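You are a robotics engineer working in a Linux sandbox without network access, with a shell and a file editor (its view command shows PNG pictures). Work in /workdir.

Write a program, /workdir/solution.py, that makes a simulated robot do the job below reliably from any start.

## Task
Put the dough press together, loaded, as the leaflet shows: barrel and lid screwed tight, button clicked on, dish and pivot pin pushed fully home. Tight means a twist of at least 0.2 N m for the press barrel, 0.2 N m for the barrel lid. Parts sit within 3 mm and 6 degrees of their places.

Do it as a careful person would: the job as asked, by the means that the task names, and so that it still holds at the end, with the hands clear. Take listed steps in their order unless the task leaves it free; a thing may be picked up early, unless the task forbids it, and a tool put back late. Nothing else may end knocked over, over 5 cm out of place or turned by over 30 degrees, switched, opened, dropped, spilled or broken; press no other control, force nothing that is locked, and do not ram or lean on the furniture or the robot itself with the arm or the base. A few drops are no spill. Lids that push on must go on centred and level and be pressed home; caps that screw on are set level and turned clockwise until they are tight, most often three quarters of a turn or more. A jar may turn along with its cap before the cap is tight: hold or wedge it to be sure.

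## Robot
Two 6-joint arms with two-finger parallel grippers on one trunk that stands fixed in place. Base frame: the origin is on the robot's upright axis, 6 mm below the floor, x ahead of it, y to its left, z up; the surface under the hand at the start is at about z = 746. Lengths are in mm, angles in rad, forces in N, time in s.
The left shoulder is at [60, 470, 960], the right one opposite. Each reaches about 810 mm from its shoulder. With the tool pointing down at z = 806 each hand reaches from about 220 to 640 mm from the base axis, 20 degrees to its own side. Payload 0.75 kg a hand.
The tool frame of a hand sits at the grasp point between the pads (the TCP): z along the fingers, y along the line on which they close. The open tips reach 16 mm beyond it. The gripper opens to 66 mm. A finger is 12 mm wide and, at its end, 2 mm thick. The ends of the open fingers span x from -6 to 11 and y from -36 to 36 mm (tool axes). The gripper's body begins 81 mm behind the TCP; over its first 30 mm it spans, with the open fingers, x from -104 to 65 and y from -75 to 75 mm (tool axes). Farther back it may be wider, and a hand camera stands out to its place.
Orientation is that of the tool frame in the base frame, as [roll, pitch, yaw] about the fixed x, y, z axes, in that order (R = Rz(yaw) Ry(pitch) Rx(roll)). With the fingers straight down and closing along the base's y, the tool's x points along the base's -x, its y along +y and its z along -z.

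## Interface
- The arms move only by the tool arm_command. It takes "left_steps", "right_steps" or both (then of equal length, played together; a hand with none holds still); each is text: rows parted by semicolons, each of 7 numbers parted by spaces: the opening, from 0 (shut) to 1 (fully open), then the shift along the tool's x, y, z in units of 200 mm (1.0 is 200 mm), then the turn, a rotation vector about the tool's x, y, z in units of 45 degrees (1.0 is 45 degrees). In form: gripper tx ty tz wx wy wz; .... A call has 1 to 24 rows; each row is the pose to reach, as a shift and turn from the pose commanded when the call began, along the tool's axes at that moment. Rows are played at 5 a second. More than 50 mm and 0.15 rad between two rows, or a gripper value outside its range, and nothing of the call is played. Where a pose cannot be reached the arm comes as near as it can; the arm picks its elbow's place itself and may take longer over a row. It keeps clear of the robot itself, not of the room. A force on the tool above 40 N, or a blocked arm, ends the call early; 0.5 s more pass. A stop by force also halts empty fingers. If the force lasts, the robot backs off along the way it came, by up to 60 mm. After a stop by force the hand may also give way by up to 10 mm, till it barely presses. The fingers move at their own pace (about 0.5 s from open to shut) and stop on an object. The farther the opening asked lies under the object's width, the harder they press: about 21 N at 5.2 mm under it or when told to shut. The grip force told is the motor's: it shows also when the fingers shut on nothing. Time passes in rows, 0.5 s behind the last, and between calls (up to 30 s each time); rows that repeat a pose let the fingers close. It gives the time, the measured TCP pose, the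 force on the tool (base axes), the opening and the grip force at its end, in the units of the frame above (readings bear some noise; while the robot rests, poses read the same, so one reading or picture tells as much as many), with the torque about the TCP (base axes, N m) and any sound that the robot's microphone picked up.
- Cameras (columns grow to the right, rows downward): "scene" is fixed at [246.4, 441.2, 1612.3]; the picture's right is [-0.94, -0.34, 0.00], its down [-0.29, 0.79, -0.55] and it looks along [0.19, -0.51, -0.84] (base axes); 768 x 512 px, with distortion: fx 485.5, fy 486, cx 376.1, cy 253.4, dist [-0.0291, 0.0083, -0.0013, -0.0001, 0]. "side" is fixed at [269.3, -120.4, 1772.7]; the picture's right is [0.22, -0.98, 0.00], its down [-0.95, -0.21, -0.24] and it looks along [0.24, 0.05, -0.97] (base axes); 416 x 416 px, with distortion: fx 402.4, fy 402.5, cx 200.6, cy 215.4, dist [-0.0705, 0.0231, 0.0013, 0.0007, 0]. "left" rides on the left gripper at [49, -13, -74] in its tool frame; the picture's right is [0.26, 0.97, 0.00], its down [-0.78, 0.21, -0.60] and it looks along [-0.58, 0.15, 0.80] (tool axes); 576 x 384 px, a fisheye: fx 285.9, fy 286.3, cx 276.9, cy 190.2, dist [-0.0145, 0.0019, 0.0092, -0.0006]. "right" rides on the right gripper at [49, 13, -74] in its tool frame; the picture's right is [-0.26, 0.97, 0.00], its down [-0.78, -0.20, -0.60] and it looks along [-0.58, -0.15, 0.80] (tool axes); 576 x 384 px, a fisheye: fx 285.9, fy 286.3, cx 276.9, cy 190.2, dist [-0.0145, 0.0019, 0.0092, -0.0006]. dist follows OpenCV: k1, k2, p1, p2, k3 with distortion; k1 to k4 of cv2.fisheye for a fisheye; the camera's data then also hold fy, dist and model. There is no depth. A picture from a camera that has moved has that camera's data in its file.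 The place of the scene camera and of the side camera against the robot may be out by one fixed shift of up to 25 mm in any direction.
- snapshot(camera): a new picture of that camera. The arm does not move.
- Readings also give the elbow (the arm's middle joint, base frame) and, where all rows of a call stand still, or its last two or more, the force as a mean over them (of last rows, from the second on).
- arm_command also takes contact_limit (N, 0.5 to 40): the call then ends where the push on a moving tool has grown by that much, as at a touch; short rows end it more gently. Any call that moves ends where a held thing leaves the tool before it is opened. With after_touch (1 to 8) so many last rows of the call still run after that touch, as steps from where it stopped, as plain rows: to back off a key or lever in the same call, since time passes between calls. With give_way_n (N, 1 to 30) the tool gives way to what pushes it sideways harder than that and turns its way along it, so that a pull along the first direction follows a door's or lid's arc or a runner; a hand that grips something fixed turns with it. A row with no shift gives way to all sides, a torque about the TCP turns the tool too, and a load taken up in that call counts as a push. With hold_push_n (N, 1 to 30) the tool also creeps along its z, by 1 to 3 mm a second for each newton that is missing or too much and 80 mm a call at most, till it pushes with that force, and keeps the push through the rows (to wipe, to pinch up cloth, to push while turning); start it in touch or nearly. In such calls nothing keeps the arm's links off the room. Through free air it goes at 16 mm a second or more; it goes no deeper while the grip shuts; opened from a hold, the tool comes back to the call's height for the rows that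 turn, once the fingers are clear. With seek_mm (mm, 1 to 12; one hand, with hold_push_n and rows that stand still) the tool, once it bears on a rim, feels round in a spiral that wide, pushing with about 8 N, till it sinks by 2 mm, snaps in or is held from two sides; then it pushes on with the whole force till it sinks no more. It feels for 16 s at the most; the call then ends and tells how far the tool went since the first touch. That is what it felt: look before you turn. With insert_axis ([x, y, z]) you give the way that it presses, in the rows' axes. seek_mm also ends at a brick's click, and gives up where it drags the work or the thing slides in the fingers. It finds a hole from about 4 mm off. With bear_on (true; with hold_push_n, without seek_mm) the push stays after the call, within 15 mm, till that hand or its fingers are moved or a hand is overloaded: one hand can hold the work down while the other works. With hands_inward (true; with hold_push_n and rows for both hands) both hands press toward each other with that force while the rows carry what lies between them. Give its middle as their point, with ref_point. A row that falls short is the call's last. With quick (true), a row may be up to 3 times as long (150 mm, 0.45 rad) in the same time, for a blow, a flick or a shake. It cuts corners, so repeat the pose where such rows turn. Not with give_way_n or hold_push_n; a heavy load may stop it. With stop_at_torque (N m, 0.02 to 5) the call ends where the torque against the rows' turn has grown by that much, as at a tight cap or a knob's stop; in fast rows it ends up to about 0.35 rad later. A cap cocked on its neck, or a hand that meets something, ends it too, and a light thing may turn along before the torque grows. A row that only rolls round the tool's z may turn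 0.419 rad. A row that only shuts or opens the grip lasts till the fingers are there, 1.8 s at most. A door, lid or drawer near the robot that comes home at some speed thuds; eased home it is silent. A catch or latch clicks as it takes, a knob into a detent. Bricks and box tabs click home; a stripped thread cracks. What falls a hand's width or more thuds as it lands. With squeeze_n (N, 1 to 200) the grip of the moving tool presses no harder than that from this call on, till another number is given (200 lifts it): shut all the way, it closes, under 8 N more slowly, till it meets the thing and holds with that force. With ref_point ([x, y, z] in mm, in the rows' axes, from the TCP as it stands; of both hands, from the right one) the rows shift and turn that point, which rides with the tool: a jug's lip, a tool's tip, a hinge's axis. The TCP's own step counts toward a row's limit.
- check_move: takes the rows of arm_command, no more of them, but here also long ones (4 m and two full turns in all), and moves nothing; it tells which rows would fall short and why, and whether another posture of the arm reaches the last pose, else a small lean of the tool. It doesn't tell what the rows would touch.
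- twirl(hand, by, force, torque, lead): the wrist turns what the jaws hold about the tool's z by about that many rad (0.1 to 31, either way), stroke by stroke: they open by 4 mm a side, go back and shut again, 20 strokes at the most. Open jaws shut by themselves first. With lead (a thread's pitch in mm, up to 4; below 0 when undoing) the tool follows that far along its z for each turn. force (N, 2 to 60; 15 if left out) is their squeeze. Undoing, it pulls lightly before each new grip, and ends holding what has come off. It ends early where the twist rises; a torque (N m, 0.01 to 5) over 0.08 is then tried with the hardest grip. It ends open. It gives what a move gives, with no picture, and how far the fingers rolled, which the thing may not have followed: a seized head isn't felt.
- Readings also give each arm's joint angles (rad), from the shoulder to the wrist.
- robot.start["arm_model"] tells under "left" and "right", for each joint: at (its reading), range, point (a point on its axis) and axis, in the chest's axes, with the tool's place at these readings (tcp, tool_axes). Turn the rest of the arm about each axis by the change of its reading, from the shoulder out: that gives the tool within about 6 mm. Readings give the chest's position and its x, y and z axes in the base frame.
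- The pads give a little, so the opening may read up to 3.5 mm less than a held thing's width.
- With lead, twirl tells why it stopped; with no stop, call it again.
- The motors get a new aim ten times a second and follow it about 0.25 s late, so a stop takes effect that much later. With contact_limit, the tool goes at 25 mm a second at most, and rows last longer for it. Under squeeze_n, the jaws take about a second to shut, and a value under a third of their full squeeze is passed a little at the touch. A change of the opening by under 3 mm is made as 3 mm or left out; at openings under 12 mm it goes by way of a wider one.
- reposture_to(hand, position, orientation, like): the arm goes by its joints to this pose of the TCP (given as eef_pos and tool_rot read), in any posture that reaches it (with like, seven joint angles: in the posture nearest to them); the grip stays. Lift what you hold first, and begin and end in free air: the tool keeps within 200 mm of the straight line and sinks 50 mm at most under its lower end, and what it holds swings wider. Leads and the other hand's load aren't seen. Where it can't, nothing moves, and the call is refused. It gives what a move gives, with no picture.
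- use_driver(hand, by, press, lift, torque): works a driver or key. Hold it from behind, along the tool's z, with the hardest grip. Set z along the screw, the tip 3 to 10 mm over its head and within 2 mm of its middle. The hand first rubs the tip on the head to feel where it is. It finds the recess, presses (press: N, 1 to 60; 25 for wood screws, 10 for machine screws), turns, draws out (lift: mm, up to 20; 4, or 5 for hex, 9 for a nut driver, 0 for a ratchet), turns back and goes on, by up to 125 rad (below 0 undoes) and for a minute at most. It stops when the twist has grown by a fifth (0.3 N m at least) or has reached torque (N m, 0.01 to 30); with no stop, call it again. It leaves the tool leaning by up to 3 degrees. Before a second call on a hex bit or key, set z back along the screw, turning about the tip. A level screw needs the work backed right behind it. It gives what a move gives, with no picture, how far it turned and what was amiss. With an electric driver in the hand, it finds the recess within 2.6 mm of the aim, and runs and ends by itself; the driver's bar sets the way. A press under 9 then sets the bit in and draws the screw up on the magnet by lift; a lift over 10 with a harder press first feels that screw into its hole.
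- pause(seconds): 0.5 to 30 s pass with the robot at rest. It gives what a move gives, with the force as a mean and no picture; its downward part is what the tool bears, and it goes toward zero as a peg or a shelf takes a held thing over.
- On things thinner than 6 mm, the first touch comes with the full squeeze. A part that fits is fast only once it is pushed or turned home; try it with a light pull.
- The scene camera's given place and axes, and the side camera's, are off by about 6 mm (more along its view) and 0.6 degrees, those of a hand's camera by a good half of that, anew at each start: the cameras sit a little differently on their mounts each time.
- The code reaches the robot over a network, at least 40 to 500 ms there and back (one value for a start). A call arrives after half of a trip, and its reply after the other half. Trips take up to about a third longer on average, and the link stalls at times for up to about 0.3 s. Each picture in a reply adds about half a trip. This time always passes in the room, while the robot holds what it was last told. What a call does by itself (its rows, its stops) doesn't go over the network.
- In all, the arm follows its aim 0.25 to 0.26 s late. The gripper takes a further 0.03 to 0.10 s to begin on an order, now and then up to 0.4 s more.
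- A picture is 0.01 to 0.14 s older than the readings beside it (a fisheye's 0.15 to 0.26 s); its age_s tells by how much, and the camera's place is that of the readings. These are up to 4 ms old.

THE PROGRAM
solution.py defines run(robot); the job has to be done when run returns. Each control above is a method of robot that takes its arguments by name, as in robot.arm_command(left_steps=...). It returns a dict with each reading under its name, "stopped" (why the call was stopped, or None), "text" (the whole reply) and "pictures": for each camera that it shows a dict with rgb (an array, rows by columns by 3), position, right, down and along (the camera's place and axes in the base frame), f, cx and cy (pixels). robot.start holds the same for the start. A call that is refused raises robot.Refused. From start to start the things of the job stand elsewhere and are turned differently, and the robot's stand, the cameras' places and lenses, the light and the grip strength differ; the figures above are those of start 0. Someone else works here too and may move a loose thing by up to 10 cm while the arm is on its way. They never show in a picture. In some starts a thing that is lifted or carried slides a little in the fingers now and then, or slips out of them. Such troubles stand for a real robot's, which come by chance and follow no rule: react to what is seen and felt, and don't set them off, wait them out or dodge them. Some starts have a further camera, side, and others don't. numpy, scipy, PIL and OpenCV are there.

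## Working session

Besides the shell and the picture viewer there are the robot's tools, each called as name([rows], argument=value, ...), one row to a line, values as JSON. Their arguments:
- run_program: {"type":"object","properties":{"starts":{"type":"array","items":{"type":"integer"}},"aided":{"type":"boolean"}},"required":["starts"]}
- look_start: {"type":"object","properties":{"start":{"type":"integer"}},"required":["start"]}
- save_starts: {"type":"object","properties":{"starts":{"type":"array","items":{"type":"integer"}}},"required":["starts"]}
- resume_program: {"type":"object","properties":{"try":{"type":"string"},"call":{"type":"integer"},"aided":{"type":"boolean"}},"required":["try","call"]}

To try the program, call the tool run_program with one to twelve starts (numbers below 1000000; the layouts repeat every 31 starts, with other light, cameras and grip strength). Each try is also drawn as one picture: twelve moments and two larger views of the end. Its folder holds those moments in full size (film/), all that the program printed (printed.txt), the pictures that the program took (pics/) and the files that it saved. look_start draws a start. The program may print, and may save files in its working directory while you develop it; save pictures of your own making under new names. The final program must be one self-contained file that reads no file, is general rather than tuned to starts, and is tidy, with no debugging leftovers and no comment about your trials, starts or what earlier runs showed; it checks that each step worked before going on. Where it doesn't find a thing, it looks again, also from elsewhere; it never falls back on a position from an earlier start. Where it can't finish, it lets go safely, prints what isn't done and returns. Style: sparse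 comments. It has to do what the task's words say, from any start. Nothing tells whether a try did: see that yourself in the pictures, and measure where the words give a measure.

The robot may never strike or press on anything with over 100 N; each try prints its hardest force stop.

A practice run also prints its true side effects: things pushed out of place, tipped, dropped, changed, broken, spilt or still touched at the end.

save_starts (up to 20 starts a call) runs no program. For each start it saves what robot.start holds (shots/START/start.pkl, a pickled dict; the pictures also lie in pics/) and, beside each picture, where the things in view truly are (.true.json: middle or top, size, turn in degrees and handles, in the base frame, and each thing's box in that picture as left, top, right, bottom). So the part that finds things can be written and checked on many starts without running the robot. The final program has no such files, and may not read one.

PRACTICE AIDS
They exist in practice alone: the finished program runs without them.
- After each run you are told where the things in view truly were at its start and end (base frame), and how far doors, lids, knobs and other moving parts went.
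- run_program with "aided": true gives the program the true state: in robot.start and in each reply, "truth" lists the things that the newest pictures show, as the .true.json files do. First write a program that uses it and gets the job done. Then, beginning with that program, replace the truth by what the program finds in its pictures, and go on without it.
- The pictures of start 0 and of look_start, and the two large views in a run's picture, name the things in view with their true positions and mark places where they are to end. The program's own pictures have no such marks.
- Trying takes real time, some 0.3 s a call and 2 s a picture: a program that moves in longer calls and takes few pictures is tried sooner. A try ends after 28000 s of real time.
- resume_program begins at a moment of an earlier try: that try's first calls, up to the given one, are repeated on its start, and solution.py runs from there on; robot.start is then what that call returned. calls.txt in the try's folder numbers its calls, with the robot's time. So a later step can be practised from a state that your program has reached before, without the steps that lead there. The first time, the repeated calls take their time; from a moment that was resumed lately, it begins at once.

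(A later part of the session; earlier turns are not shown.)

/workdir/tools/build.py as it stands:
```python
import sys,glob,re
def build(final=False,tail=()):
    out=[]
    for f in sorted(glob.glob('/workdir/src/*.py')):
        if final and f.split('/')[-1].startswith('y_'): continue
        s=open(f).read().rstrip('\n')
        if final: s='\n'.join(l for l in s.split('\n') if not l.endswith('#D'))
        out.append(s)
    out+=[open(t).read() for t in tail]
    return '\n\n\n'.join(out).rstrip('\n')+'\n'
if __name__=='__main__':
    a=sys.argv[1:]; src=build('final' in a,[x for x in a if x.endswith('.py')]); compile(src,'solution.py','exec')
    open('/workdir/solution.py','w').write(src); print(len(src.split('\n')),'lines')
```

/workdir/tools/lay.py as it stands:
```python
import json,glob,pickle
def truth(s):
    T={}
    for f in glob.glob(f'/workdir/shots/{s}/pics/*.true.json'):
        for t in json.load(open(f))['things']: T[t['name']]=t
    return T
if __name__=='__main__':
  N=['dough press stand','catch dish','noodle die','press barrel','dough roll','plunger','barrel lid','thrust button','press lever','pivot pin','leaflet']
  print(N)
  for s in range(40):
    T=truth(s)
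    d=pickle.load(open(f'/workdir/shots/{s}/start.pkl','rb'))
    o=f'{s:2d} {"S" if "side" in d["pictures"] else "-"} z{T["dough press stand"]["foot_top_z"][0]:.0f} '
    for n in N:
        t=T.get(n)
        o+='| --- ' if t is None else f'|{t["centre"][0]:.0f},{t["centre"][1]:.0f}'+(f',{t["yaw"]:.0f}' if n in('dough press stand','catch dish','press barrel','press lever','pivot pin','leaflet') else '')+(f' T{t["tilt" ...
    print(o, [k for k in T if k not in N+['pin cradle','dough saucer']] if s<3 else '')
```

```bash
cd /workdir; cat src/ia_survey.py src/m_run.py src/h_bench.py
```

```text
# ---------------------------------------------------------------- finding things on the table

def disc(tint, radius, z):
    return Rim(tint, (radius, radius), radius, z)


# What each thing shows from above as it lies on the table, in the order in which they are sought.
MARKS = {STAND: [Placed(Rim('red', (82.5, 70), 1, 10), shift(22.5, -5))],
         LEAFLET: [Wire('white', (0, -210, 0), (0, 210, 0), (-1, 0, 0)),
                   *(Wire('white', (.36 * z, 210 * side, z), (.36 * z + 12, 210 * side, z), (0, side, 0))
                     for side in (-1, 1) for z in (5, 16, 50, 100))],
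         BARREL: [Rim('gold', (38 + more, 28 + more), 6 + more, 28) for more in (0, 5, 10)], LID: [disc('gold', 29, 12)],
         DOUGH: [disc('green', 23, 25)],
         LEVER: [Placed(Rim('red', (60, 8), 1, 10), shift(36)), Placed(disc('black', 15, 12), shift(-81.5))],
         CRADLE: [Placed(Rim('wood', (30, 25), 1, 4), shift(-2))],
         DISH: [Rim('white', (29, 58), 9, 16), Rim('white', (23, 52), 4, 16, -1)], DIE: [disc('dotted', 19.5, 14)],
         PLUNGER: [disc('white', 24.7, 5)], BUTTON: [disc('black', 15, 8)], PIN: [Placed(disc('black', 11, 10), shift(-17))]}
HEADINGS = rz(rad(np.arange(0, 360, 5)))


class Survey:
    """Edges from several views, laid on level planes over the table, where the things' marks can be matched."""
    PITCH = 2.5
    GRID = np.stack(np.mgrid[150:800:PITCH, -520:580:PITCH, :1], -1)[:, :, 0]

    def __init__(self, views, table, covers=()):
        self.views, self.table, self.fields, self.weights = views, table, {}, []
        for view in views:
            back = inv(view.camera)
            rays = place(back, self.GRID[::4, ::4] + UP * (table + 10))
            blockers = view.hand + [(shape, back @ pose) for shape, pose in covers]
            shown = view.picture.inside(view.picture.project(rays))
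            shown[shown] = ~hidden(rays[shown], blockers, -2)
            self.weights.append(cv2.resize(shown * (350 / norm(rays, axis=-1)) ** 3, self.GRID.shape[1::-1]))

    def field(self, kind, height):
        """The mean outward direction of the tint's edges, as complex numbers."""
        if (kind, height) not in self.fields:
            total, points = 0, self.GRID + UP * (self.table + height)
            for view, weight in zip(self.views, self.weights):
                pixels = view.picture.project(place(inv(view.camera), points)).astype(np.float32)
                tint = cv2.remap(view.picture.tint(kind), pixels, None, cv2.INTER_LINEAR, borderMode=cv2.BORDER_REPLICATE)
                slope = np.stack(np.gradient(cv2.GaussianBlur(tint, (0, 0), 1)), -1) @ [-1, -1j]
                total = total + weight * slope / (abs(slope) + .05)
            self.fields[kind, height] = total / (sum(self.weights) + .3)
        return self.fields[kind, height]

    def match(self, marks):
        total, count = 0, 0
        for mark in marks:
            points, _, away = (np.concatenate(column) for column in zip(*mark.edges(UP, self.PITCH)))
            cells = (points[:, :2] / self.PITCH).round().astype(int)
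            pattern = np.zeros(2 * abs(cells).max(0) + 1, np.complex64)
            np.add.at(pattern, tuple((abs(cells).max(0) - cells).T), away[:, :2] @ [1, -1j])
            total, count = total + fftconvolve(self.field(mark.tint, points[0, 2]), pattern, 'same').real, count + len(points)
        return total / count

    def proposals(self, thing, spins, allowed, count):
        """The likeliest places on the table."""
        scores = np.array([self.match(placed(MARKS[thing], spin)) for spin in spins])
        best = scores.max(0) * allowed
        for _ in range(count):
            i, j = np.unravel_index(best.argmax(), best.shape)
            yield shift(*self.GRID[i, j] + UP * self.table) @ spins[scores[:, i, j].argmax()]
            best[norm(self.GRID - self.GRID[i, j], axis=-1) < 25] = -1

    def judge(self, thing, pose):
        """Fits the thing in the views that show the pose best; gives their joint merit and score, and the pose found."""
        def showing(view):
            seen = inv(view.camera) @ pose
            return Outline(view.picture, thing.shape, seen, view.blockers([thing]), 8).share ** 2 / norm(seen[:3, 3])

        best, *others = sorted(self.views, key=showing, reverse=True)[:3]
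        fits = [find_near(best, thing, pose, 7)]
        fits += [find_near(view, thing, fits[0].world, 2, thing is DIE) for view in others]
        return *np.average([(fit.merit, fit.score) for fit in fits], 0, [1 + len(fit.outline.points) for fit in fits]), fits[0].world


def footprint_gap(thing, pose, points):
    """How far the points lie from the thing, seen from above."""
    planes = ConvexHull(place(pose, thing.points)[:, :2]).equations
    return (points[..., :2] @ planes[:, :2].T + planes[:, 2]).max(-1)


def find_stand(bench):
    """Seeks the stand from high above, wherever it may be."""
    fits = []
    for (x, y, azimuth), arm in itertools.product(((300, 150, 35), (330, 300, 35), (330, 300, 0), (270, 250, 70)), bench.arms):
        arm.opening = OPEN
        bench.travel(arm, aimed((x, -arm.sign * y, bench.table + 295), arm.sign * rad(azimuth), rad(5)))
        view, middle = View(bench, arm), MARKS[STAND][0].at
        fit = max((view.find(bench.press, pose @ middle @ spin @ inv(middle), (10, 10, 15, 3, 3, 5), middle, list(bench.poses()))
                   for pose in Survey([view], bench.table).proposals(STAND, HEADINGS[:36], True, 2) for spin in SPINS[::6]),
                  key=lambda fit: fit.merit)
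        if fit.score > .65 and fit.count > 400:
            return fit.world
        fits += [fit] * bool(fit.score > .55 and fit.count > 170)
    if not fits:
        raise Trouble('the stand is not to be seen')
    return max(fits, key=lambda fit: fit.count * fit.score ** 3).world


def candidates(bench, survey, thing):
    """Poses in which the thing may lie, away from the things that are known."""
    allowed = np.min([footprint_gap(*each, survey.GRID) for each in bench.poses([SAUCER] * (thing is DOUGH)).items()], 0) > 6
    usual = SPINS[:1] if thing.spins_at(thing.rests[0]) else HEADINGS[:36:2]
    spins = {LEVER: HEADINGS, PIN: SPINS[::2], CRADLE: SPINS[:6]}.get(thing, usual)
    rests = {CRADLE: SPINS[::6], DOUGH: [ON_SAUCER]}.get(thing, thing.rests[:2])
    return [pose @ rest for pose in survey.proposals(thing, spins, allowed, 4 - len(rests) // 2) for rest in rests]


def look_closely(bench, thing, pose):
    arms = sorted(bench.arms, key=lambda arm: norm(arm.shoulder - pose[:3, 3]))
    gazes = [(azimuth, tilt, distance) for distance in (180, 240) for tilt in (5, 20, 35) for azimuth in (0, -30, 30)]
    for view in itertools.islice(views_of(bench, place(pose, thing.middle), gazes, arms), 2):
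        fit = find_near(view, thing, pose, 7)
        if fit.score > .6 and fit.count > 25:
            return fit.world


def locate(bench, survey, thing):
    """Checks the thing's last known place, else seeks it; a doubtful find gets a closer look."""
    known = bench.loose.pop(thing, bench.loose[CRADLE] @ IN_CRADLE if thing is PIN else None)
    finds = [] if known is None else [survey.judge(thing, known)]
    if not finds or finds[0][1] < .7:
        finds += [survey.judge(thing, pose) for pose in candidates(bench, survey, thing)]
    for _, score, pose in sorted(finds, key=first, reverse=True)[:4]:
        note('LOCATE', thing.name, pose[:2, 3], 'merit', _, 'score', score, 'others', np.sort([f[0] for f in finds if norm(f[2] - pose) > 12])[::-1][:2])  #D
        if score < .7:
            pose = look_closely(bench, thing, pose)
        if pose is not None:
            turned = thing is BARREL and known is not None and pose[:3, 2] @ known[:3, 2] < 0
            bench.loose[thing] = pose @ FLIP if turned else pose
            return
    raise Trouble(f'the {thing.name} is not to be seen')


def look_around(bench):
    """Finds every loose thing, each time from other viewpoints, and the part of the table that is known to bear things."""
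    views, bench.whim = [], next(bench.whims)
    for arm in sorted(bench.arms, key=lambda arm: -arm.q[0] * arm.sign):
        for x, y, tilt in ((560, 0, 18), (320, 0, 0), (320, 170, -5), (560, 170, 8), (560, 340, 8), (320, 340, -5)):
            point = np.array([x + bench.whim[0], -arm.sign * (y + bench.whim[1]), bench.table])
            views.append(view_from(bench, arm, gazing(arm, point, -deg(arm.bearing(point)) * y / 400, tilt, 360)))
    survey = Survey([view for view in views if view], bench.table, [(bench.press, bench.stand)])
    if LEAFLET not in bench.loose:
        behind = survey.GRID[..., 0] > max(bench.stand[0, 3] + 40, 480)
        bench.loose[LEAFLET], = survey.proposals(LEAFLET, rz(rad(np.arange(-24, 24, 1.5))), behind, 1)
    for thing in MARKS:
        if thing not in (STAND, LEAFLET, *bench.fitted):
            locate(bench, survey, thing)
        if thing is DOUGH and SAUCER not in bench.loose:
            bench.loose[SAUCER] = bench.loose[DOUGH] @ inv(ON_SAUCER)
    if bench.ground is None:
        bench.ground = ground_of(bench)


def ground_of(bench):
    axes = rz(heading(bench.loose[LEAFLET]))
    points = np.concatenate([place(inv(axes) @ pose, thing.points) for thing, pose in bench.poses().items()])
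    return Placed(Box('none', *zip(points.min(0)[:2], points.max(0)[:2]), (-9999, 9999)), axes)
# ---------------------------------------------------------------- the whole job

STEPS = {'placing the stand': place_stand, 'the dish': slide_dish_in, 'the die': seat_die, 'the barrel': screw_barrel_on,
         'the dough': load_dough, 'the plunger': insert_plunger, 'the lid': screw_lid_on, 'the button': click_button_on,
         'the lever': lay_lever_in, 'the pin': push_pin_home, 'the last look at the dish': check_dish}


def wake(bench):
    for arm in bench.arms[::-1]:
        arm.restart(arm.solve(aimed((340, -440 * arm.sign, bench.table + 315), 0, 0)))
        find_mount(arm, [arm.picture, View(bench, arm).picture])


def take_stock(bench):
    """Measures the stand with both arms, seeking it anew where it has gone, and then finds the loose things."""
    for _ in range(4):
        if all(measure_stand(bench, [arm], 2 if bench.ground else 5) for arm in bench.arms):
            return look_around(bench)
        bench.calibration.disturb(25, .2, find_stand(bench) @ inv(bench.stand))
    raise Trouble('the stand cannot be measured')


def fallen(bench, thing, pose):
    return moved(pose, UP * (bench.table - place(pose, thing.points)[:, 2].min()))


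def back_off(bench):
    """Brings the hands into free air and puts down what they carry; a part that stays in the press is left for its step to check."""
    for arm in bench.arms:
        if arm.held and not arm.held.fills(arm.width):
            if arm.seat is None:
                bench.loose[arm.held] = fallen(bench, arm.held, arm.tool() @ arm.hold)
            else:
                bench.fitted[arm.held] = arm.seat
            arm.held, arm.seat, arm.burden = None, None, 0
        if not arm.held and arm.opening == 0 and arm.width > 4:
            arm.relax()
            arm.grip(min(OPEN, arm.width + 18))
        stuck = arm.haven is not None and norm(arm.glide(arm.haven, 6)) > 16
        if stuck and arm.seat is not None:
            let_go(bench, arm, arm.seat)
    for arm in bench.arms:
        if arm.held:
            put_by(bench, arm)


def lay_down(bench, arm):
    """Lowers what the hand still holds straight down till it rests, and lets go."""
    tool = arm.tool()
    with contextlib.suppress(Trouble):
        for depth in np.arange(5, tool[2, 3] - bench.table, 5):
            if arm.glide(shift(z=-depth) @ tool)[2] > 5:
                break
    release(arm, arm.held.opening)


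def attempt(bench, step, fresh):
    for left in range(6)[::-1]:
        try:
            if fresh:
                back_off(bench)
                take_stock(bench)
            return step(bench)
        except Exception as trouble:
            note('TROUBLE', repr(trouble), where(trouble))  #D
            fresh = True
            if not left:
                raise


def run(robot):
    bench, left = Bench(robot), list(STEPS)
    try:
        wake(bench)
        while left:
            note('=====', left[0])  #D
            attempt(bench, STEPS[left[0]], bench.ground is None)
            left.pop(0)
    except Exception as trouble:
        print(f'Gave up because {trouble}. Not done: {", ".join(left)}.')
        with contextlib.suppress(Trouble, robot.Refused):
            back_off(bench)
    for arm in bench.arms:
        with contextlib.suppress(Trouble, robot.Refused):
            if arm.held:
                lay_down(bench, arm)
            bench.park(arm)
# ---------------------------------------------------------------- the workplace and moving about in it

TABLE = 746.
PLATFORM = Box('none', (-300, 179), (-700, 700), (0, 838))


def easing(q, towards):
    """Two short steps that start or end a swing gently."""
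    step = (towards - q) * min(.4, .1 / (abs(towards - q) * [2, 2, 2, 1, 1, .5] + 1e-6).max())
    return [q + step / 3, q + step]


class Bench:
    """Where things are: loose ones in the base frame, fitted ones in the stand's.

    The whim shifts viewpoints and parking spots, so that a new attempt differs from the last.
    """

    def __init__(self, robot):
        self.robot, self.loose, self.fitted, self.ground, self.wrong_ends = robot, {}, {}, None, []
        self.arms = self.left, self.right = [Arm(robot, side) for side in ('left', 'right')]
        self.left.partner, self.right.partner = self.right, self.left
        self.calibration = Calibration(self.arms, shift(2000, 0, TABLE))
        self.whims, self.whim = itertools.cycle([(0, 0), (-30, -30), (20, 50), (-50, 70), (40, -60)]), (0, 0)

    @property
    def stand(self):
        return self.calibration.stand()

    @property
    def table(self):
        return self.calibration.state[34]

    @property
    def press(self):
        """The stand's shape with the large parts that are fitted to it."""
        return STAND.shape + [solid for thing in (BARREL, LID) if thing in self.fitted for solid in placed(thing.shape, self.fitted[thing])]

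    def poses(self, without=()):
        stand = self.stand
        poses = {STAND: stand, **self.loose, **{thing: stand @ pose for thing, pose in self.fitted.items()}}
        return {thing: pose for thing, pose in poses.items() if thing not in without}

    def supposing(self, stand, without=()):
        """A copy for planning, with the stand elsewhere."""
        other = copy.copy(self)
        other.calibration, other.loose = Calibration(self.arms, stand), self.poses([STAND, *self.fitted, *without])
        return other

    def clearance(self, arm, q, opening, poses, touched=(), floor=None, tips=True):
        """The least gap between the arm and the things; the fingers may come close to the touched ones."""
        if q is None:
            return -np.inf
        tool, chain = arm.tool(q), arm.links(q)
        fingers, palm = place(tool, finger_points(opening, tips)), place(tool, PALM_POINTS)
        as_read = place(chain[-1], np.r_[finger_points(opening), PALM_POINTS])
        forearm = np.linspace(chain[2][:3, 3], chain[3][:3, 3], 10)
        gaps = [palm[:, 2].min() - self.table - 12, PLATFORM.gap(as_read).min() - 1,
                norm((as_read - arm.shoulder)[:, :2], axis=1).min() - 55]
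        if floor is not None:
            if arm.held:
                fingers = np.r_[fingers, place(tool @ arm.hold, arm.held.points)]
                gaps.append(PLATFORM.gap(fingers).min())
            gaps.append(fingers[:, 2].min() - self.table - floor)
        for thing, pose in poses.items():
            gaps.append(thing.gap(pose, palm if thing in touched else np.r_[palm, fingers], 30))
            if thing.radius > 90:
                gaps.append(thing.gap(pose, forearm, 70) - 35)
        return min(gaps)

    def route(self, arm, goal, margin):
        """Joint vectors to pass on the way to the goal, as low as keeps clear of everything; None if there is no way."""
        poses = {**self.poses(), HAND: arm.partner.tool()}

        def room(q):
            return self.clearance(arm, q, max(arm.width, arm.opening), poses, floor=15)

        def raised(q, up, back, side):
            return np.clip(q + [side, -up - back, 1.7 * back, 0, up - .7 * back, 0], np.r_[LOWEST[:4], .25, -3], HIGHEST)

        need = min(margin, room(arm.q) - 1.5, room(goal) - 1.5)
        lifts = [(0, 0, 0), (.1, 0, 0), (.2, 0, 0), (.35, 0, 0), (.1, .3, 0), (.3, .3, 0), (.5, .2, 0)]
        lifts += [(up, back, side) for up, back in ((.03, 0), (.12, .1), (.25, .2), (.45, .05)) for side in (-.15, .15)]
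        starts, ends = ([raised(q, *lift) for lift in lifts] for q in (arm.q, goal))

        def free(a, b):
            samples = np.linspace(a, b, 2 + int(abs(b - a) @ [40, 40, 25, 14, 14, 8]))
            return all(room(q) > need for start in range(4) for q in samples[start::4])

        leave, arrive = functools.cache(lambda i: free(arm.q, starts[i])), functools.cache(lambda i: free(ends[i], goal))
        for i, j in sorted(itertools.product(range(len(lifts)), repeat=2), key=lambda pair: np.abs([lifts[k] for k in pair]).sum()):
            if leave(i) and arrive(j) and free(starts[i], ends[j]):
                return [starts[i]] * (i > 0) + [ends[j]] * (j > 0) + [goal]
        return None

    def travel(self, arm, pose, alone=True):
        goal = arm.reach(pose)
        if alone:
            self.park(arm.partner)
        arm.recover()
        way = self.route(arm, goal, 14) or self.route(arm, goal, 6)
        if not way:
            arm.stops.append(pose)
            raise Blocked(f'no free way for the {arm.side} arm')
        off, on = easing(arm.q, way[0]), easing(goal, ([arm.q] + way)[-2])
        arm.free, arm.haven, arm.seat = True, None, None
        arm.follow(off + [q for q in way[:-1] for _ in range(2)] + on[::-1] + [goal], learn=.2)
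        arm.haven = pose
        note('travel', arm.side, pose[:3, 3], 'q', goal, 'vias', len(way) - 1, 'miss', arm.tool()[:3, 3] - pose[:3, 3], 'w', arm.width, sound(arm.reply))  #D

    def park(self, arm):
        """Swings the arm out to its own side."""
        if arm.q[0] * arm.sign > .25:
            self.travel(arm, aimed((380, -440 * arm.sign, self.table + 230), 0, rad(10)), alone=False)
```

```bash
cd /workdir; cat src/j_handling.py; cat src/a_math.py
```

```text
# ---------------------------------------------------------------- picking up and setting down

HOVER = 45
MOST_LOAD = 13.5  # N m that a shoulder can still raise
HOLDERS = {DOUGH: SAUCER, PIN: CRADLE}
MOVABLE = (DISH, DIE, BARREL, PLUNGER, LID, BUTTON, LEVER)
FEELERS = [0 * UP, 0 * UP, *circle(5, 1.4)[[0, 2, 4, 1, 3]], *circle(7, 2.8)[[0, 3, 6, 2, 5, 1, 4]], 0 * UP, 0 * UP]
SIDESTEPS = (1.4, -1.4, 2.7, -2.7, .5, -.7)


def above(tools, height=HOVER):
    """Tool poses raised along their pads."""
    return moved(tools, unit(UP - tools[..., :3, 1] * tools[..., 2:3, 1]) * height)


def strain(arm, tools):
    """How awkward each tool pose is for the arm: more so near where it got stuck, infinitely at its limits."""
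    q = arm.inverse(tools) - .01 * arm.errors[:6]
    within = ((q > [-2.9, -1.7, .52, -2.9, .28, -2.85]) & (q < [2.9, 1.205, 2.9, 2.9, 2.08, 2.85])).all(-1)
    within &= (tools[..., 2, 2] < -.4) & (abs(tools[..., 2, 1]) < .8)
    over = np.maximum(abs(q[..., 1:]) * [1, -1, 1, -1, 1] + [-1.1, .95, -.8, .6, -2.3], 0) ** 2 @ [150, 6, 1, 5, 2]
    leaning = np.arccos(np.minimum(-tools[..., 2, 2], 1)) ** 2 + 8 * tools[..., 2, 1] ** 2
    return np.where(within, leaning + over + .05 * abs(q[..., 5]) + 3 * arm.stuck_at(tools), np.inf)


def blindness(bench, arm, tool, thing, grasp):
    """A cost that rises where the camera sees little of the press past the fingers."""
    near = [(finger_solids(thing.width), inv(arm.mount)), (thing.shape, inv(grasp @ arm.mount))]
    count = len(Outline(arm.picture, bench.press, inv(tool @ arm.mount) @ bench.stand, near).points)
    return (60 / count) ** 2 if count > 40 else 30 - count / 4


def best_tool(bench, arm, thing, grasp, poses, way=None):
    """The cost and the tool pose that suit the grasp best, for the thing in any of the poses; way holds offsets to pass."""
    tools, obstacles, best = np.array(poses) @ grasp, bench.poses([thing]), (np.inf, None)
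    passed = np.array([tools, above(tools)]) if way is None else moved(tools, way[:, None])
    openings = [thing.opening, OPEN] if way is None else [thing.opening] * len(way)
    costs, touched = strain(arm, passed).max(0), [thing, HOLDERS.get(thing), *bench.fitted]
    tips = (tools[:, 2, :3] @ finger_points(thing.opening).T).min(1) + tools[:, 2, 3]
    costs[tips < place(poses[0], thing.points)[:, 2].min() - .8] = np.inf
    weight = thing.weight * all(grasp is not drag for drag in thing.drags)
    for i in np.argsort(costs):
        if costs[i] >= best[0]:
            break
        on_table, postures = way is None and tools[i, 2, 3] < bench.table + 60, [arm.solve(tool) for tool in passed[:, i]]
        gap = min(bench.clearance(arm, q, opening, {**obstacles, thing: tool @ inv(grasp)}, touched, tips=on_table)
                  for q, tool, opening in zip(postures, passed[:, i], openings))
        if gap > 3:
            load = max(arm.loads(q)[1] + weight * arm.loads(q, AT_PADS)[1] for q in postures) if weight > 1 else 0
            cost = costs[i] + 2 * max(1 - gap / 16, 0) ** 2 + 3 * max(load + .9 - MOST_LOAD, 0) ** 2
            if way is not None and cost < best[0]:
                cost += blindness(bench, arm, moved(tools[i], way[:2].mean(0)), thing, grasp)
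            if load < MOST_LOAD and cost < best[0]:
                best = cost, tools[i]
    return best


def grips(bench, thing, pose, grasps=None):
    """All ways to take the thing at the pose, as cost, arm, grasp and tool pose; the cheapest first."""
    found = []
    for arm, grasp in itertools.product(bench.arms, grasps or thing.grasps):
        cost, tool = best_tool(bench, arm, thing, grasp, pose @ thing.twins)
        if tool is not None:
            found.append((cost, arm, grasp, tool))
    return sorted(found, key=first)


def take_hold(bench, thing, arm, grasp, tool):
    """Looks closely and grips; gives the tool pose."""
    arm.opening = OPEN
    bench.travel(arm, above(tool))
    for height in (HOVER - 6, HOVER - 12):
        planned = bench.loose[thing]
        fit = find_near(View(bench, arm), thing, planned, 6)
        if fit.score < .5:
            raise Trouble(f'the {thing.name} is not where it was')
        bench.loose[thing], change = fit.world, (fit.world - planned)[:3, 3]
        tool = moved(tool, change) if thing.spins_at(planned) else fit.world @ inv(planned) @ tool
        arm.opening = thing.opening
        arm.glide(above(tool, height), 4, .6)
        if norm(change) < 8:
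            break
    arm.glide(above(tool, 8), 8, .6)
    arm.glide(tool, 4, .1)
    arm.grip(0, thing.squeeze)
    if not thing.fills(arm.width):
        raise Trouble(f'the grip missed the {thing.name}')
    arm.hold, arm.grasp = inv(grasp), grasp
    if thing is DIE:
        arm.hold = arm.hold @ rz(heading(inv(tool @ arm.hold) @ fit.world))
    return tool


def feed(arm, tool, way, tip, enough, inside=0, lead=6, push=0):
    """Advances the held part till its tip is enough mm short of where the tool pose puts it, or rests nearer than inside.

    Where it catches sooner, it tries beside and a little harder. Tells whether it got there.
    """
    def offset():
        miss = place((arm.tool() - tool) @ arm.hold, tip)
        return -miss @ way, miss - (miss @ way) * way

    feelers, run_up = (np.outer(SIDESTEPS, np.cross(UP, way)), (9, 2)) if arm.held is LEVER else (place(swing(UP, way), FEELERS), [3])
    deepest, aside, trim, catches = offset()[0], np.zeros(3), np.zeros(3), []
    while deepest > enough:
        harder = min(1 + len(catches) / 8, 1.5)
        try:
            arm.glide(moved(tool, aside + trim - way * (max(deepest, enough + 1) - lead * harder)), 2, push=way * push * harder ** 2)
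        except Stopped:
            if arm.held.fills(arm.width) and offset()[0] < inside:
                return True
            raise
        short, beside = offset()
        note('feed', short, beside, aside); tell(arm.held)  #D
        if short > max(deepest - 1.5, enough):
            tries = sum(catch < short + 3 for catch in catches)
            if short < inside or tries >= len(feelers) or len(catches) > 25:
                return short < inside
            catches.append(min(deepest, short))
            trim = np.clip(trim + .6 * (aside - beside), -2.5, 2.5)
            aside = feelers[tries]
            for back in run_up:
                arm.glide(moved(tool, aside + trim - way * (short + back)), 3)
        deepest = min(deepest, short)
    return True


def pick(bench, thing, arm, grasp, tool):
    """Lifts the thing; where it does not come up, it is put back and counts as heavier."""
    tool = take_hold(bench, thing, arm, grasp, tool)
    arm.held, arm.burden, pose = thing, thing.weight, bench.loose.pop(thing)
    try:
        free = pose[2, 3] < bench.table + 60 or feed(arm, above(tool), UP, thing.middle, HOVER - 20)
        if free and arm.glide(above(tool), 10, .5)[2] > -20:
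            return View(bench, arm).find_held(.4)
    except Stopped:
        if not thing.fills(arm.width):
            raise
    bench.loose[thing], thing.weight = pose, thing.weight + .6
    arm.glide(tool)
    release(arm, thing.opening)
    raise Trouble(f'the {thing.name} cannot be lifted')


def release(arm, opening, way=None):
    """Eases off, opens and draws back."""
    arm.relax()
    arm.grip(min(OPEN, max(opening, arm.width + 8)))
    arm.held, arm.seat, tool = None, None, arm.tool()
    for share in (1, .8, .6, .3):
        arm.haven = above(tool, share * HOVER) if way is None else moved(tool, share * way)
        if arm.solve(arm.haven) is not None:
            arm.glide(arm.haven, 10, .3)
            return


def carrying(arm, pose):
    """The tool pose that brings the held thing to the pose."""
    return pose @ rz(heading(arm.grasp @ arm.hold) if arm.held.twins is SPINS else 0) @ inv(arm.hold)


def set_down(bench, arm, pose):
    thing, tool = arm.held, carrying(arm, pose)
    bench.travel(arm, shift(z=HOVER) @ tool)
    arm.glide(shift(z=8) @ tool, 10, .6)
    for depth in (3, 6, 9):
        if arm.glide(shift(z=-depth) @ tool, 3)[2] > 1.5:
            break
    bench.loose[thing] = tool @ arm.hold
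    release(arm, thing.opening)


def room_around(things, points):
    return np.min([footprint_gap(thing, pose, points).min(-1) for thing, pose in things], axis=0)


def free_spots(bench, thing, zones, towards):
    """Poses on the table in which the thing keeps clear of the others and of the zones; near and roomy ones first."""
    grid, spots = np.array(list(itertools.product(range(250, 620, 15), range(-330, 430, 15), [bench.table]))), []
    for pose in (SPINS[:1] if thing.spins_at(thing.rests[0]) else SPINS[::2]) @ thing.rests[0]:
        corners = place(pose, thing.points)
        points = grid[:, None] + corners[np.unique((corners[:, :2] / 12).round(), axis=0, return_index=True)[1]]
        room = room_around([*bench.poses([thing]).items(), *zones], points)
        costs = norm(grid[:, :2] - towards, axis=1) + 5 * np.maximum(38 - room, 0)
        costs[(room < 14) | (PLATFORM.gap(points).min(1) < 12) | (bench.ground.gap(points).max(1) > 8)] = np.inf
        while costs.min() < np.inf:
            spots.append((costs.min(), moved(pose, grid[costs.argmin()])))
            costs[norm(grid - grid[costs.argmin()], axis=1) < 28] = np.inf
    return [pose for _, pose in sorted(spots, key=first)]


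def find_spot(bench, thing, takes, zones, towards, onward=None):
    """Chooses a grip and a free spot from which the thing can be taken up once the stand is placed; onward prices that next grip."""
    def cheapest(bench, options, spot):
        best = np.inf, None, None
        for option in options:
            if option[0] < best[0]:
                cost, tool = best_tool(bench, option[1], thing, option[2], spot @ thing.twins)
                best = min(best, (cost + option[0], option, tool), key=first)
        return best

    retakes = sorted(((onward(*grip) if onward else 0, *grip) for grip in itertools.product(bench.arms, thing.grasps)), key=first)
    plans, future = [], bench.supposing(dict(zones).get(LANE, bench.stand))
    for spot in free_spots(bench, thing, zones, towards)[:400]:
        later, _, _ = cheapest(future, retakes, spot)
        cost, take, goal = cheapest(bench, takes * int(later < np.inf), spot)
        if cost < np.inf:
            plans.append((cost + later + .15 * len(plans), take, goal @ inv(take[2])))
            if min(map(first, plans)) < 1.5 + .5 * len(plans):
                break
    if onward and not plans:
        return find_spot(bench, thing, takes, zones, towards)
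    if not plans:
        raise Blocked(f'no place to move the {thing.name} to')
    note('ASIDE', thing.name, min(plans, key=first)[1][1].side, '->', min(plans, key=first)[2][:3, 3], 'cost', min(plans, key=first)[0])  #D
    return min(plans, key=first)[1:]


def set_aside(bench, thing, *wishes):
    takes = grips(bench, thing, bench.loose[thing])
    if not takes:
        raise Blocked(f'the {thing.name} is out of reach')
    (_, arm, grasp, tool), spot = find_spot(bench, thing, takes, *wishes)
    pick(bench, thing, arm, grasp, tool)
    set_down(bench, arm, spot)


def draw_nearer(bench, thing):
    """Slides a thing out from where it cannot be lifted, after clearing its way."""
    pose, plans = bench.loose[thing], []
    takes = grips(bench, thing, pose, thing.drags)[:6]
    for step in np.concatenate([circle(12, length) for length in (35, 70, 110, 160)]) if takes else ():
        swept = place(pose, thing.points) + np.linspace(0, step, 8)[:, None]
        gaps = {other: footprint_gap(other, at, swept).min(1) for other, at in bench.poses([thing]).items()}
        near = [other for other, gap in gaps.items() if gap.min() < min(12, gap[0] - 1)]
        if all(other in MOVABLE and other in bench.loose for other in near) and bench.ground.gap(swept[-1]).max() < 8:
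            cleared = bench.supposing(bench.stand, near)
            later = min([grip[0] for grip in grips(cleared, thing, moved(pose, step))] + [20 + step[0] / 10]) + 4 * len(near)
            for _, arm, grasp, tool in takes:
                cost = sum(best_tool(cleared, arm, thing, grasp, [moved(tool @ inv(grasp), step * share)])[0] for share in (0, .5, 1))
                plans.append((cost / 3 + later + (2 * abs(step @ tool[:3, 1]) + norm(step)) / 150, arm, grasp, tool, step, near))
    cost, arm, grasp, tool, step, near = min(plans, key=first, default=[np.inf] * 6)
    if cost == np.inf:
        raise Blocked(f'the {thing.name} is out of reach')
    note('DRAW', thing.name, arm.side, step, 'cost', cost)  #D
    for other in near:
        zones = [(thing, moved(pose, step * share + margin)) for share in (0, .5, 1) for margin in circle(4, 20)]
        set_aside(bench, other, zones + [(LANE, bench.stand)], bench.loose[other][:2, 3])
    tool = take_hold(bench, thing, arm, grasp, tool)
    miss = arm.glide(moved(tool, step + UP), 6)
    bench.loose[thing] = moved(bench.loose[thing], step + miss * [1, 1, 0])
    release(arm, thing.opening)
"""Assemble the dough press: dish, die, barrel, dough, plunger, lid, button, lever, pin.

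Lengths are in mm. Poses are 4 x 4 matrices in the base frame. The stand serves as the
calibration target for the arms, and every part is measured in the hand before it is fitted.
"""
import contextlib
import copy
import functools
import heapq
import itertools

import cv2
import numpy as np
from numpy.linalg import inv, norm
from scipy.signal import fftconvolve
from scipy.spatial import ConvexHull
from scipy.spatial.transform import Rotation

rad, deg = np.radians, np.degrees
UP = np.array([0., 0., 1.])
TWIST_UNITS = np.array([1, 1, 1, .01, .01, .01])


class Trouble(Exception):
    """A step did not work out."""


class Blocked(Trouble):
    """There is no free way."""


class Stopped(Trouble):
    """The robot ended a move early."""


def first(option):
    return option[0]


def shift(x=0., y=0., z=0.):
    T = np.eye(4)
    T[:3, 3] = x, y, z
    return T


def turn(axis, angle):
    T = np.zeros(np.shape(angle) + (4, 4))
    i, j, sine = (axis + 1) % 3, (axis + 2) % 3, np.sin(angle)
    T[..., axis, axis] = T[..., 3, 3] = 1
    T[..., i, i] = T[..., j, j] = np.cos(angle)
    T[..., j, i], T[..., i, j] = sine, -sine
    return T


def rx(angle):
    return turn(0, angle)


def ry(angle):
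    return turn(1, angle)


def rz(angle):
    return turn(2, angle)


def frame(R, p):
    T = np.eye(4)
    T[:3, :3] = R[:3, :3]
    T[:3, 3] = p
    return T


def moved(poses, by):
    """The poses, shifted along the base's axes."""
    return poses + (np.asarray(by, float) @ np.eye(3, 4))[..., None] * np.eye(4)[3]


def twist(v):
    """The pose for a shift v[:3] and a rotation vector v[3:]."""
    return frame(cv2.Rodrigues(np.array(v[3:6], float))[0], v[:3])


def untwist(T):
    return np.r_[T[:3, 3], Rotation.from_matrix(T[:3, :3]).as_rotvec()]


def place(T, points):
    return np.asarray(points, float) @ T[:3, :3].T + T[:3, 3]


def unit(v):
    return v / (norm(v, axis=-1, keepdims=True) + 1e-12)


def wrap(angle, period=2 * np.pi):
    return (angle + period / 2) % period - period / 2


def heading(T, axis=0):
    return np.arctan2(T[1, axis], T[0, axis])


def between(A, B, t):
    spin = untwist(B @ inv(A))[3:]
    return frame(twist(np.r_[0, 0, 0, spin * t]) @ A, A[:3, 3] * (1 - t) + B[:3, 3] * t)


def lean(a, b):
    return np.arccos(np.clip(unit(a) @ unit(b), -1, 1))


def swing(a, b):
    """The shortest rotation that takes direction a to direction b."""
    return twist(np.r_[0, 0, 0, unit(np.cross(a, b + np.array([1e-7, 0, 0]))) * lean(a, b)])
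```

```bash
cd /workdir; cat src/d_track.py; grep -n "SEEN dough" -A1 runs/082_start170/out.txt; cat tools/L.py
```

```text
# ---------------------------------------------------------------- fitting shapes to pictures

def tint_of(name, colours):
    """How much the colours look like the tint; about 1 for a clear case."""
    r, g, b = colours[..., 0], colours[..., 1], colours[..., 2]
    total = r + g + b + 24
    red = 4 * (r - g - .7 * abs(g - b)) / total
    if name == 'red':
        return red
    if name == 'steel':
        return -red
    if name == 'gold':
        return 5 * (r - b) / total - 1.6 * np.maximum(red, 0) - 5 * np.maximum(g - r, 0) / total
    if name == 'wood':
        return 4 * (r - b) / total
    if name == 'green':
        return (6 * g - 4 * r - 2 * b) / total
    if name == 'white':
        return 1.5 * np.log(total) - 2 * abs(r - b) / total
    if name == 'black':
        return -np.log(total) - 3 * abs(r - b) / total
    if name == 'dotted':
        (a, b), (_, c) = (np.gradient(slope) for slope in np.gradient(np.log(total)))
        return .5 * np.log(cv2.GaussianBlur(np.maximum(a + c - 1.5 * np.hypot(a - c, 2 * b), 0), (0, 0), 2) + .002)
    return -np.log(total)


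class Picture:
    def __init__(self, data):
        self.data, self.size = data, np.array(data['rgb'].shape[1::-1])
        self.image = cv2.GaussianBlur(data['rgb'].astype(np.float32), (0, 0), .6)
        u, _, v = np.linalg.svd(np.c_[data['right'], data['down'], data['along']])
        self.pose = frame(u @ v, data['position'])
        self.focal, self.tints = data['f'], {}

    def project(self, points):
        """Pixels of points given in the camera's frame."""
        x, y, z, k = points[..., 0], points[..., 1], points[..., 2], self.data.get('dist', [0] * 5)
        if self.data.get('model') == 'fisheye':
            r = np.hypot(x, y) + 1e-9
            angle = np.minimum(np.arctan2(r, z), 1.6)
            s = angle ** 2
            scale = angle * (1 + s * (k[0] + s * (k[1] + s * (k[2] + s * k[3])))) / r
            a, b = x * scale, y * scale
        else:
            x, y = x / np.maximum(z, 1), y / np.maximum(z, 1)
            s = np.minimum(x * x + y * y, 2)
            scale = 1 + s * (k[0] + s * (k[1] + s * k[4]))
            a = x * scale + 2 * k[2] * x * y + k[3] * (s + 2 * x * x)
            b = y * scale + 2 * k[3] * x * y + k[2] * (s + 2 * y * y)
        return np.stack([self.focal * a + self.data['cx'], self.data.get('fy', self.focal) * b + self.data['cy']], -1)

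    def inside(self, pixels, margin=4):
        within = ((pixels > margin) & (pixels < self.size - 1 - margin)).all(-1)
        if self.data.get('model') == 'fisheye':
            within &= norm(pixels - [self.data['cx'], self.data['cy']], axis=-1) < 1.03 * self.focal - margin
        return within

    def colours(self, pixels):
        pixels = pixels.astype(np.float32)
        return cv2.remap(self.image, pixels[..., 0], pixels[..., 1], cv2.INTER_CUBIC, borderMode=cv2.BORDER_REPLICATE)

    def tint(self, name):
        if name not in self.tints:
            self.tints[name] = tint_of(name, self.image)
        return self.tints[name]

    def agreement(self, pixels, normals, kinds, reach):
        """For many outlines at once: how well the picture changes across each, judged reach pixels to either side."""
        total, worth = np.zeros(len(pixels)), 0
        for kind in set(kinds):
            rows, tint = kinds == kind, self.tint(kind)
            aside = normals[rows] * (min(reach, 1.8) if kind == 'hole' else reach)
            inner, outer = (cv2.remap(tint, (pixels[:, rows] + side * aside).astype(np.float32), None, cv2.INTER_LINEAR,
                                      borderMode=cv2.BORDER_REPLICATE) for side in (-1, 1))
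            change, weight = inner - outer, {'crease': .25, 'grey': .6}.get(kind, 1)
            change = abs(change) if weight < 1 else change
            total += weight * (np.maximum(change, -.1) / (abs(change) + .25) * self.inside(pixels[:, rows])).sum(1)
            worth += weight * rows.sum()
        return total / worth


def hidden(points, blockers, margin=-.8, tints=''):
    """Which points lie behind a blocker, or before one of their own tint; all in the camera's frame."""
    met = np.concatenate([np.full((1, len(points)), 99.)]
                         + [hits(shape, inv(pose)[:3, 3], points @ pose[:3, :3], margin) for shape, pose in blockers])
    nearest = np.array(['none'] + [solid.tint for shape, _ in blockers for solid in shape])[met.argmin(0)]
    return (met.min(0) < 1 - 3 / norm(points, axis=1)) | (nearest == tints)


class Outline:
    """The visible edge points of a shape at a pose in the camera's frame."""

    def __init__(self, picture, shape, pose, blockers=(), step=None):
        eye = inv(pose)[:3, 3]
        step = step or np.clip(norm(eye) / 60, 1.5, 3.1)
        found = [(*edge, np.full(len(edge[0]), i)) for i, solid in enumerate(shape) for edge in solid.edges(eye, step)]
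        points, along, away, owner = (np.concatenate(column) for column in zip(*found))
        rays = points - eye
        reach = norm(rays, axis=1)
        outward = unit(np.cross(rays, along))
        outward *= np.where((outward * away).sum(1) < 0, -1, 1)[:, None]
        tints = np.array([solid.tint for solid in shape] + ['none'])
        aside = outward * reach[:, None] * .004
        outer, inner = hits(shape, eye, rays + aside), hits(shape, eye, rays - aside)
        beyond = tints[np.where(np.isfinite(outer.min(0)), outer.argmin(0), -1)]
        alike = beyond == tints[owner]
        seam = alike & (outer.argmin(0) != inner.argmin(0))
        seam &= np.maximum(abs(outer.min(0) - 1), abs(inner.min(0) - 1)) * reach < 4
        pixels = picture.project(place(pose, points))
        tangent = picture.project(place(pose, points + along)) - pixels
        normal = unit(tangent[:, ::-1] * [1, -1])
        normal *= np.sign(((picture.project(place(pose, points + outward)) - pixels) * normal).sum(1))[:, None]
        keep = ~seam & (hits(shape, eye, rays, .35).min(0) > 1 - 1.2 / reach)
        keep &= norm(tangent, axis=1) > .12 * picture.focal / reach
        whole = keep.sum()
        keep &= picture.inside(pixels) & ~hidden(place(pose, points), blockers, tints=np.where(beyond == 'none', tints[owner], ''))
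        self.share = keep.sum() / max(whole, 1)
        self.points, self.pixels, self.normal = points[keep], pixels[keep], normal[keep]
        self.kind = np.where(alike, 'crease', tints[owner])[keep]

    def evidence(self, picture, reach):
        """Offsets along each normal, with the contrast and the edge's plausibility there."""
        offsets = np.arange(-reach - 2, reach + 2.1, .5)
        line = self.pixels[:, None] + self.normal[:, None] * offsets[None, :, None]
        tangent = (self.normal[:, ::-1] * [1, -1])[:, None] * np.where(self.kind == 'hole', .4, 1)[:, None, None]
        profile = sum(picture.colours(line + tangent * k) for k in (-1, 0, 1)) / 3
        contrast = norm(profile[:, 5:-3] - profile[:, 3:-5], axis=2)
        weight = contrast / (contrast + 8)
        for kind in set(self.kind):
            rows = self.kind == kind
            if kind in ('crease', 'grey'):
                weight[rows] *= .5
            else:
                tint = tint_of(kind, profile[rows])
                weight[rows] *= np.clip((tint[:, :-8] - tint[:, 8:]) / .4, 0, 1)
        return offsets[4:-4], contrast, weight

    def candidates(self, picture, reach):
        offsets, contrast, weight = self.evidence(picture, reach)
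        a, b, c = contrast[:, :-2], contrast[:, 1:-1], contrast[:, 2:]
        where = offsets[1:-1] + .25 * (a - c) / np.minimum(a - 2 * b + c, -1e-6)
        weight = np.where((b > a) & (b >= c) & (b > 2.5), weight[:, 1:-1], 0)
        best = np.argsort(-weight, axis=1)[:, :3]
        return np.take_along_axis(where, best, 1), np.take_along_axis(weight, best, 1)


FINE = ((6, 2.5), (4, 1.2), (3, .8))


class Guess:
    """A shape's likely pose in the camera's frame, with its spread (mm, degrees) about a basis fixed in the shape."""

    def __init__(self, shape, pose, spread, basis=np.eye(4), blockers=()):
        self.shape, self.pose, self.basis, self.blockers = shape, pose, basis, blockers
        self.spread = np.array(spread, float) * [1, 1, 1, 1.75, 1.75, 1.75]

    def moved(self, pose, amount):
        return pose @ self.basis @ twist(amount * TWIST_UNITS) @ inv(self.basis)


class Fit:
    """Moves a shape till its edges lie on the picture's.

    info weighs a twist of the result; score is the share of edge points that found their edge.
    """

    def __init__(self, picture, guess, start=None, stages=FINE):
        prior = np.diag(1 / guess.spread ** 2)
        self.pose, self.info = guess.pose if start is None else start, prior * 0
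        self.score = self.merit = self.count = 0
        for reach, width in stages:
            self.outline = line = Outline(picture, guess.shape, self.pose, guess.blockers)
            if len(line.points) < 12:
                return
            where, weight = line.candidates(picture, reach)
            rows = np.arange(len(where))

            def offset(T):
                return ((picture.project(place(T, line.points)) - line.pixels) * line.normal).sum(1)

            slope = np.array([offset(guess.moved(self.pose, d * .01)) * 100 for d in np.eye(6)]).T
            for _ in range(5):
                miss = where - offset(self.pose)[:, None]
                trust = weight / (1 + (miss / width) ** 2) ** 2
                self.miss, self.trust = miss[rows, trust.argmax(1)], trust.max(1)
                self.info = slope.T @ (slope * self.trust[:, None]) / width ** 2
                drift = untwist(inv(guess.pose @ guess.basis) @ self.pose @ guess.basis) / TWIST_UNITS
                pull = slope.T @ (self.trust * self.miss) / width ** 2 - prior @ drift
                self.pose = guess.moved(self.pose, np.linalg.solve(self.info + prior, pull))
        good = (abs(self.miss) < 1.2) & (self.trust > .08)
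        worth = np.where(line.kind == 'crease', .3, 1)
        self.count, self.score = good.sum(), good @ worth / worth.sum()
        self.merit = (worth * np.sqrt(self.trust)).sum() / (worth.sum() + 10)


def search(picture, guess, tries=1500):
    """Draws poses from the guess, narrows in on those whose outline suits the picture, and fits the best."""
    random, leaders, width, best = np.random.default_rng(0), np.zeros((1, 6)), 1.2 * guess.spread, guess.pose
    for stage in range(5):
        line = Outline(picture, guess.shape, best, guess.blockers)
        if len(line.points) < 12:
            break
        some = random.permutation(len(line.points))[:160]
        amounts = leaders[random.integers(len(leaders), size=tries)] + random.normal(size=(tries, 6)) * width
        amounts[:len(leaders)] = leaders
        turns = Rotation.from_rotvec(amounts[:, 3:] / 100).as_matrix()
        points = place(inv(guess.basis), line.points[some]) @ turns.transpose(0, 2, 1) + amounts[:, None, :3]
        pixels = picture.project(place(guess.pose @ guess.basis, points).astype(np.float32))
        scale = picture.focal / norm(best[:3, 3]) * norm(np.r_[width[:3], width[3:] / 100 * points.std((0, 1)).max()])
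        scores = picture.agreement(pixels, line.normal[some], line.kind[some], np.clip(scale / 5, 1.3, 9))
        scores -= .002 * ((amounts / guess.spread) ** 2).sum(1)
        order = np.argsort(-scores)
        leaders, ranked = amounts[order[:25]], pixels[order[:25]]
        best, width, tries = guess.moved(guess.pose, leaders[0]), width * .45, 700
        if scale < 2.5:
            break
    starts = [best]
    if stage:
        apart = np.flatnonzero(norm(ranked - ranked[0], axis=2).mean(1) > 2.5)
        starts += [guess.moved(guess.pose, leaders[i]) for i in apart[:1]]
    return max((Fit(picture, guess, start) for start in starts), key=lambda fit: fit.merit)
import os; os.environ['OMP_NUM_THREADS']=os.environ['OPENBLAS_NUM_THREADS']='1'
import sys,pickle,glob,json,time; sys.path[:0]=['/workdir/tools']
import build as _b
_s=_b.build(); open('/tmp/_lib.py','w').write(_s); exec(compile(_s,'/tmp/_lib.py','exec'),globals())
from mont import mont
from lay import truth
np.set_printoptions(precision=2,suppress=True,linewidth=170)
def snaps(run): return [l for l in pickle.load(open(glob.glob(f'/workdir/runs/{run}*')[0]+'/log.pkl','rb')) if l[0]=='snap']
def rpose(r,h): return frame(Rotation.from_euler('xyz',r[h+'_tool_rot']).as_matrix(),r[h+'_eef_pos'])
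def draw(pic,fits,sc=3,box=None,size=None,flip=True):
    fits=fits if isinstance(fits,list) else [fits]
    U=np.concatenate([(f.outline if hasattr(f,'outline') else f).pixels for f in fits]+[np.zeros((0,2))])
    if box is None: box=(*np.maximum(U.min(0)-10,0),*np.minimum(U.max(0)+10,pic.size)) if len(U) else (0,0,*pic.size)
    if size: sc=size/max(box[2]-box[0],box[3]-box[1])
    im=cv2.resize((255*(pic.data['rgb'][:,:,::-1]/255.)**.7).astype(np.uint8),None,fx=sc,fy=sc,interpolation=cv2.INTER_CUBIC)
    for f in fits:
        o=f.outline if hasattr(f,'outline') else f
        for j,(u,kd) in enumerate(zip(o.pixels,o.kind)):
            good=hasattr(f,'miss') and len(f.miss)==len(o.pixels) and abs(f.miss[j])<1.2 and f.trust[j]>.08
            cv2.circle(im,tuple(int(v) for v in (u+.5)*sc*16-8),16,((0,255,0) if kd!='crease' else (255,255,0)) if good else (255,0,255),-1,cv2.LINE_AA,4)
    b=(np.array(box)*sc).astype(int); im=im[b[1]:b[3],b[0]:b[2]]
    return (im[::-1,::-1] if flip else im).copy()
def bundle(make,par,views,free,rounds=6,R=3,sig=.8,spread=(10,10,10,5,5,5),step=3.1,quiet=False):
    """views: dict(p=Picture,T=pose in cam,T0=prior,b=blockers,kw=extra args of make,g=group id sharing a pose correction)"""
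    Pr=np.diag(1/(np.array(spread,float)*[1,1,1,1.75,1.75,1.75])**2); m=len(free)
    for v in views: v.setdefault('T0',v['T'])
    for it in range(rounds):
        H=np.eye(m)*.5; g=np.zeros(m); G={}; tot=[]
        for i,v in enumerate(views):
            kw=v.get('kw',{}); p,T=v['p'],v['T']; sh=make(par,**kw); S=Outline(p,sh,T,v.get('b',()),step)
            if len(S.points)<5: continue
            pos,w=S.candidates(p,R); eye=inv(T)[:3,3]
            f=lambda T,P:((p.project(place(T,P))-S.pixels)*S.normal).sum(1)
            A=np.array([(f(T@twist(d*TWIST_UNITS*1e-3),S.points)-f(T@twist(-d*TWIST_UNITS*1e-3),S.points))/2e-3 for d in np.eye(6)]).T; B=[]
            for k in free:
                P2=np.concatenate([e[0] for s in make({**par,k:par[k]+1e-4},**kw) for e in s.edges(eye,step)])
                B.append(f(T,P2[S.keep])/1e-4 if len(P2)==len(S.keep) else np.zeros(len(A)))
            B=np.array(B).T; B[np.abs(B)>60]=0
            q=w/(1+(pos/sig)**2)**2; r=pos[np.arange(len(q)),q.argmax(1)]; q=q.max(1); tot.append(((abs(r)<1.2)&(q>.08)).mean()); q=q/sig**2
            e=G.setdefault(v.get('g',i),dict(aa=Pr.copy(),ab=0,ar=-Pr@(untwist(inv(v['T0'])@T)/TWIST_UNITS),v=[]))
            e['aa']+=A.T@(A*q[:,None]); e['ab']+=A.T@(B*q[:,None]); e['ar']+=A.T@(q*r); e['v'].append(v)
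            H+=B.T@(B*q[:,None]); g+=B.T@(q*r)
        for e in G.values(): e['i']=inv(e['aa']); H-=e['ab'].T@e['i']@e['ab']; g-=e['ab'].T@e['i']@e['ar']
        d=np.linalg.solve(H,g)
        for k,x in zip(free,d): par[k]+=x
        for e in G.values():
            for v in e['v']: v['T']=v['T']@twist(e['i']@(e['ar']-e['ab']@d)*TWIST_UNITS)
    if not quiet: print('inl %.2f'%np.mean(tot),' '.join(f'{k}={par[k]:.2f}({s:.2f})' for k,s in zip(free,np.sqrt(np.diag(inv(H))))))
def log(run): return pickle.load(open(glob.glob(f'/workdir/runs/{run}')[0]+'/log.pkl','rb'))
class FakeRobot:
    def __init__(s,n): s.start=pickle.load(open(f'/workdir/shots/{n}/start.pkl','rb'))
def P(l):
    d=dict(l[3])
    if isinstance(d['rgb'],bytes): d['rgb']=cv2.imdecode(np.frombuffer(d['rgb'],np.uint8),1)
    return Picture(d)
def shots(run): return [l for l in log(run) if l[0]=='snap']
```

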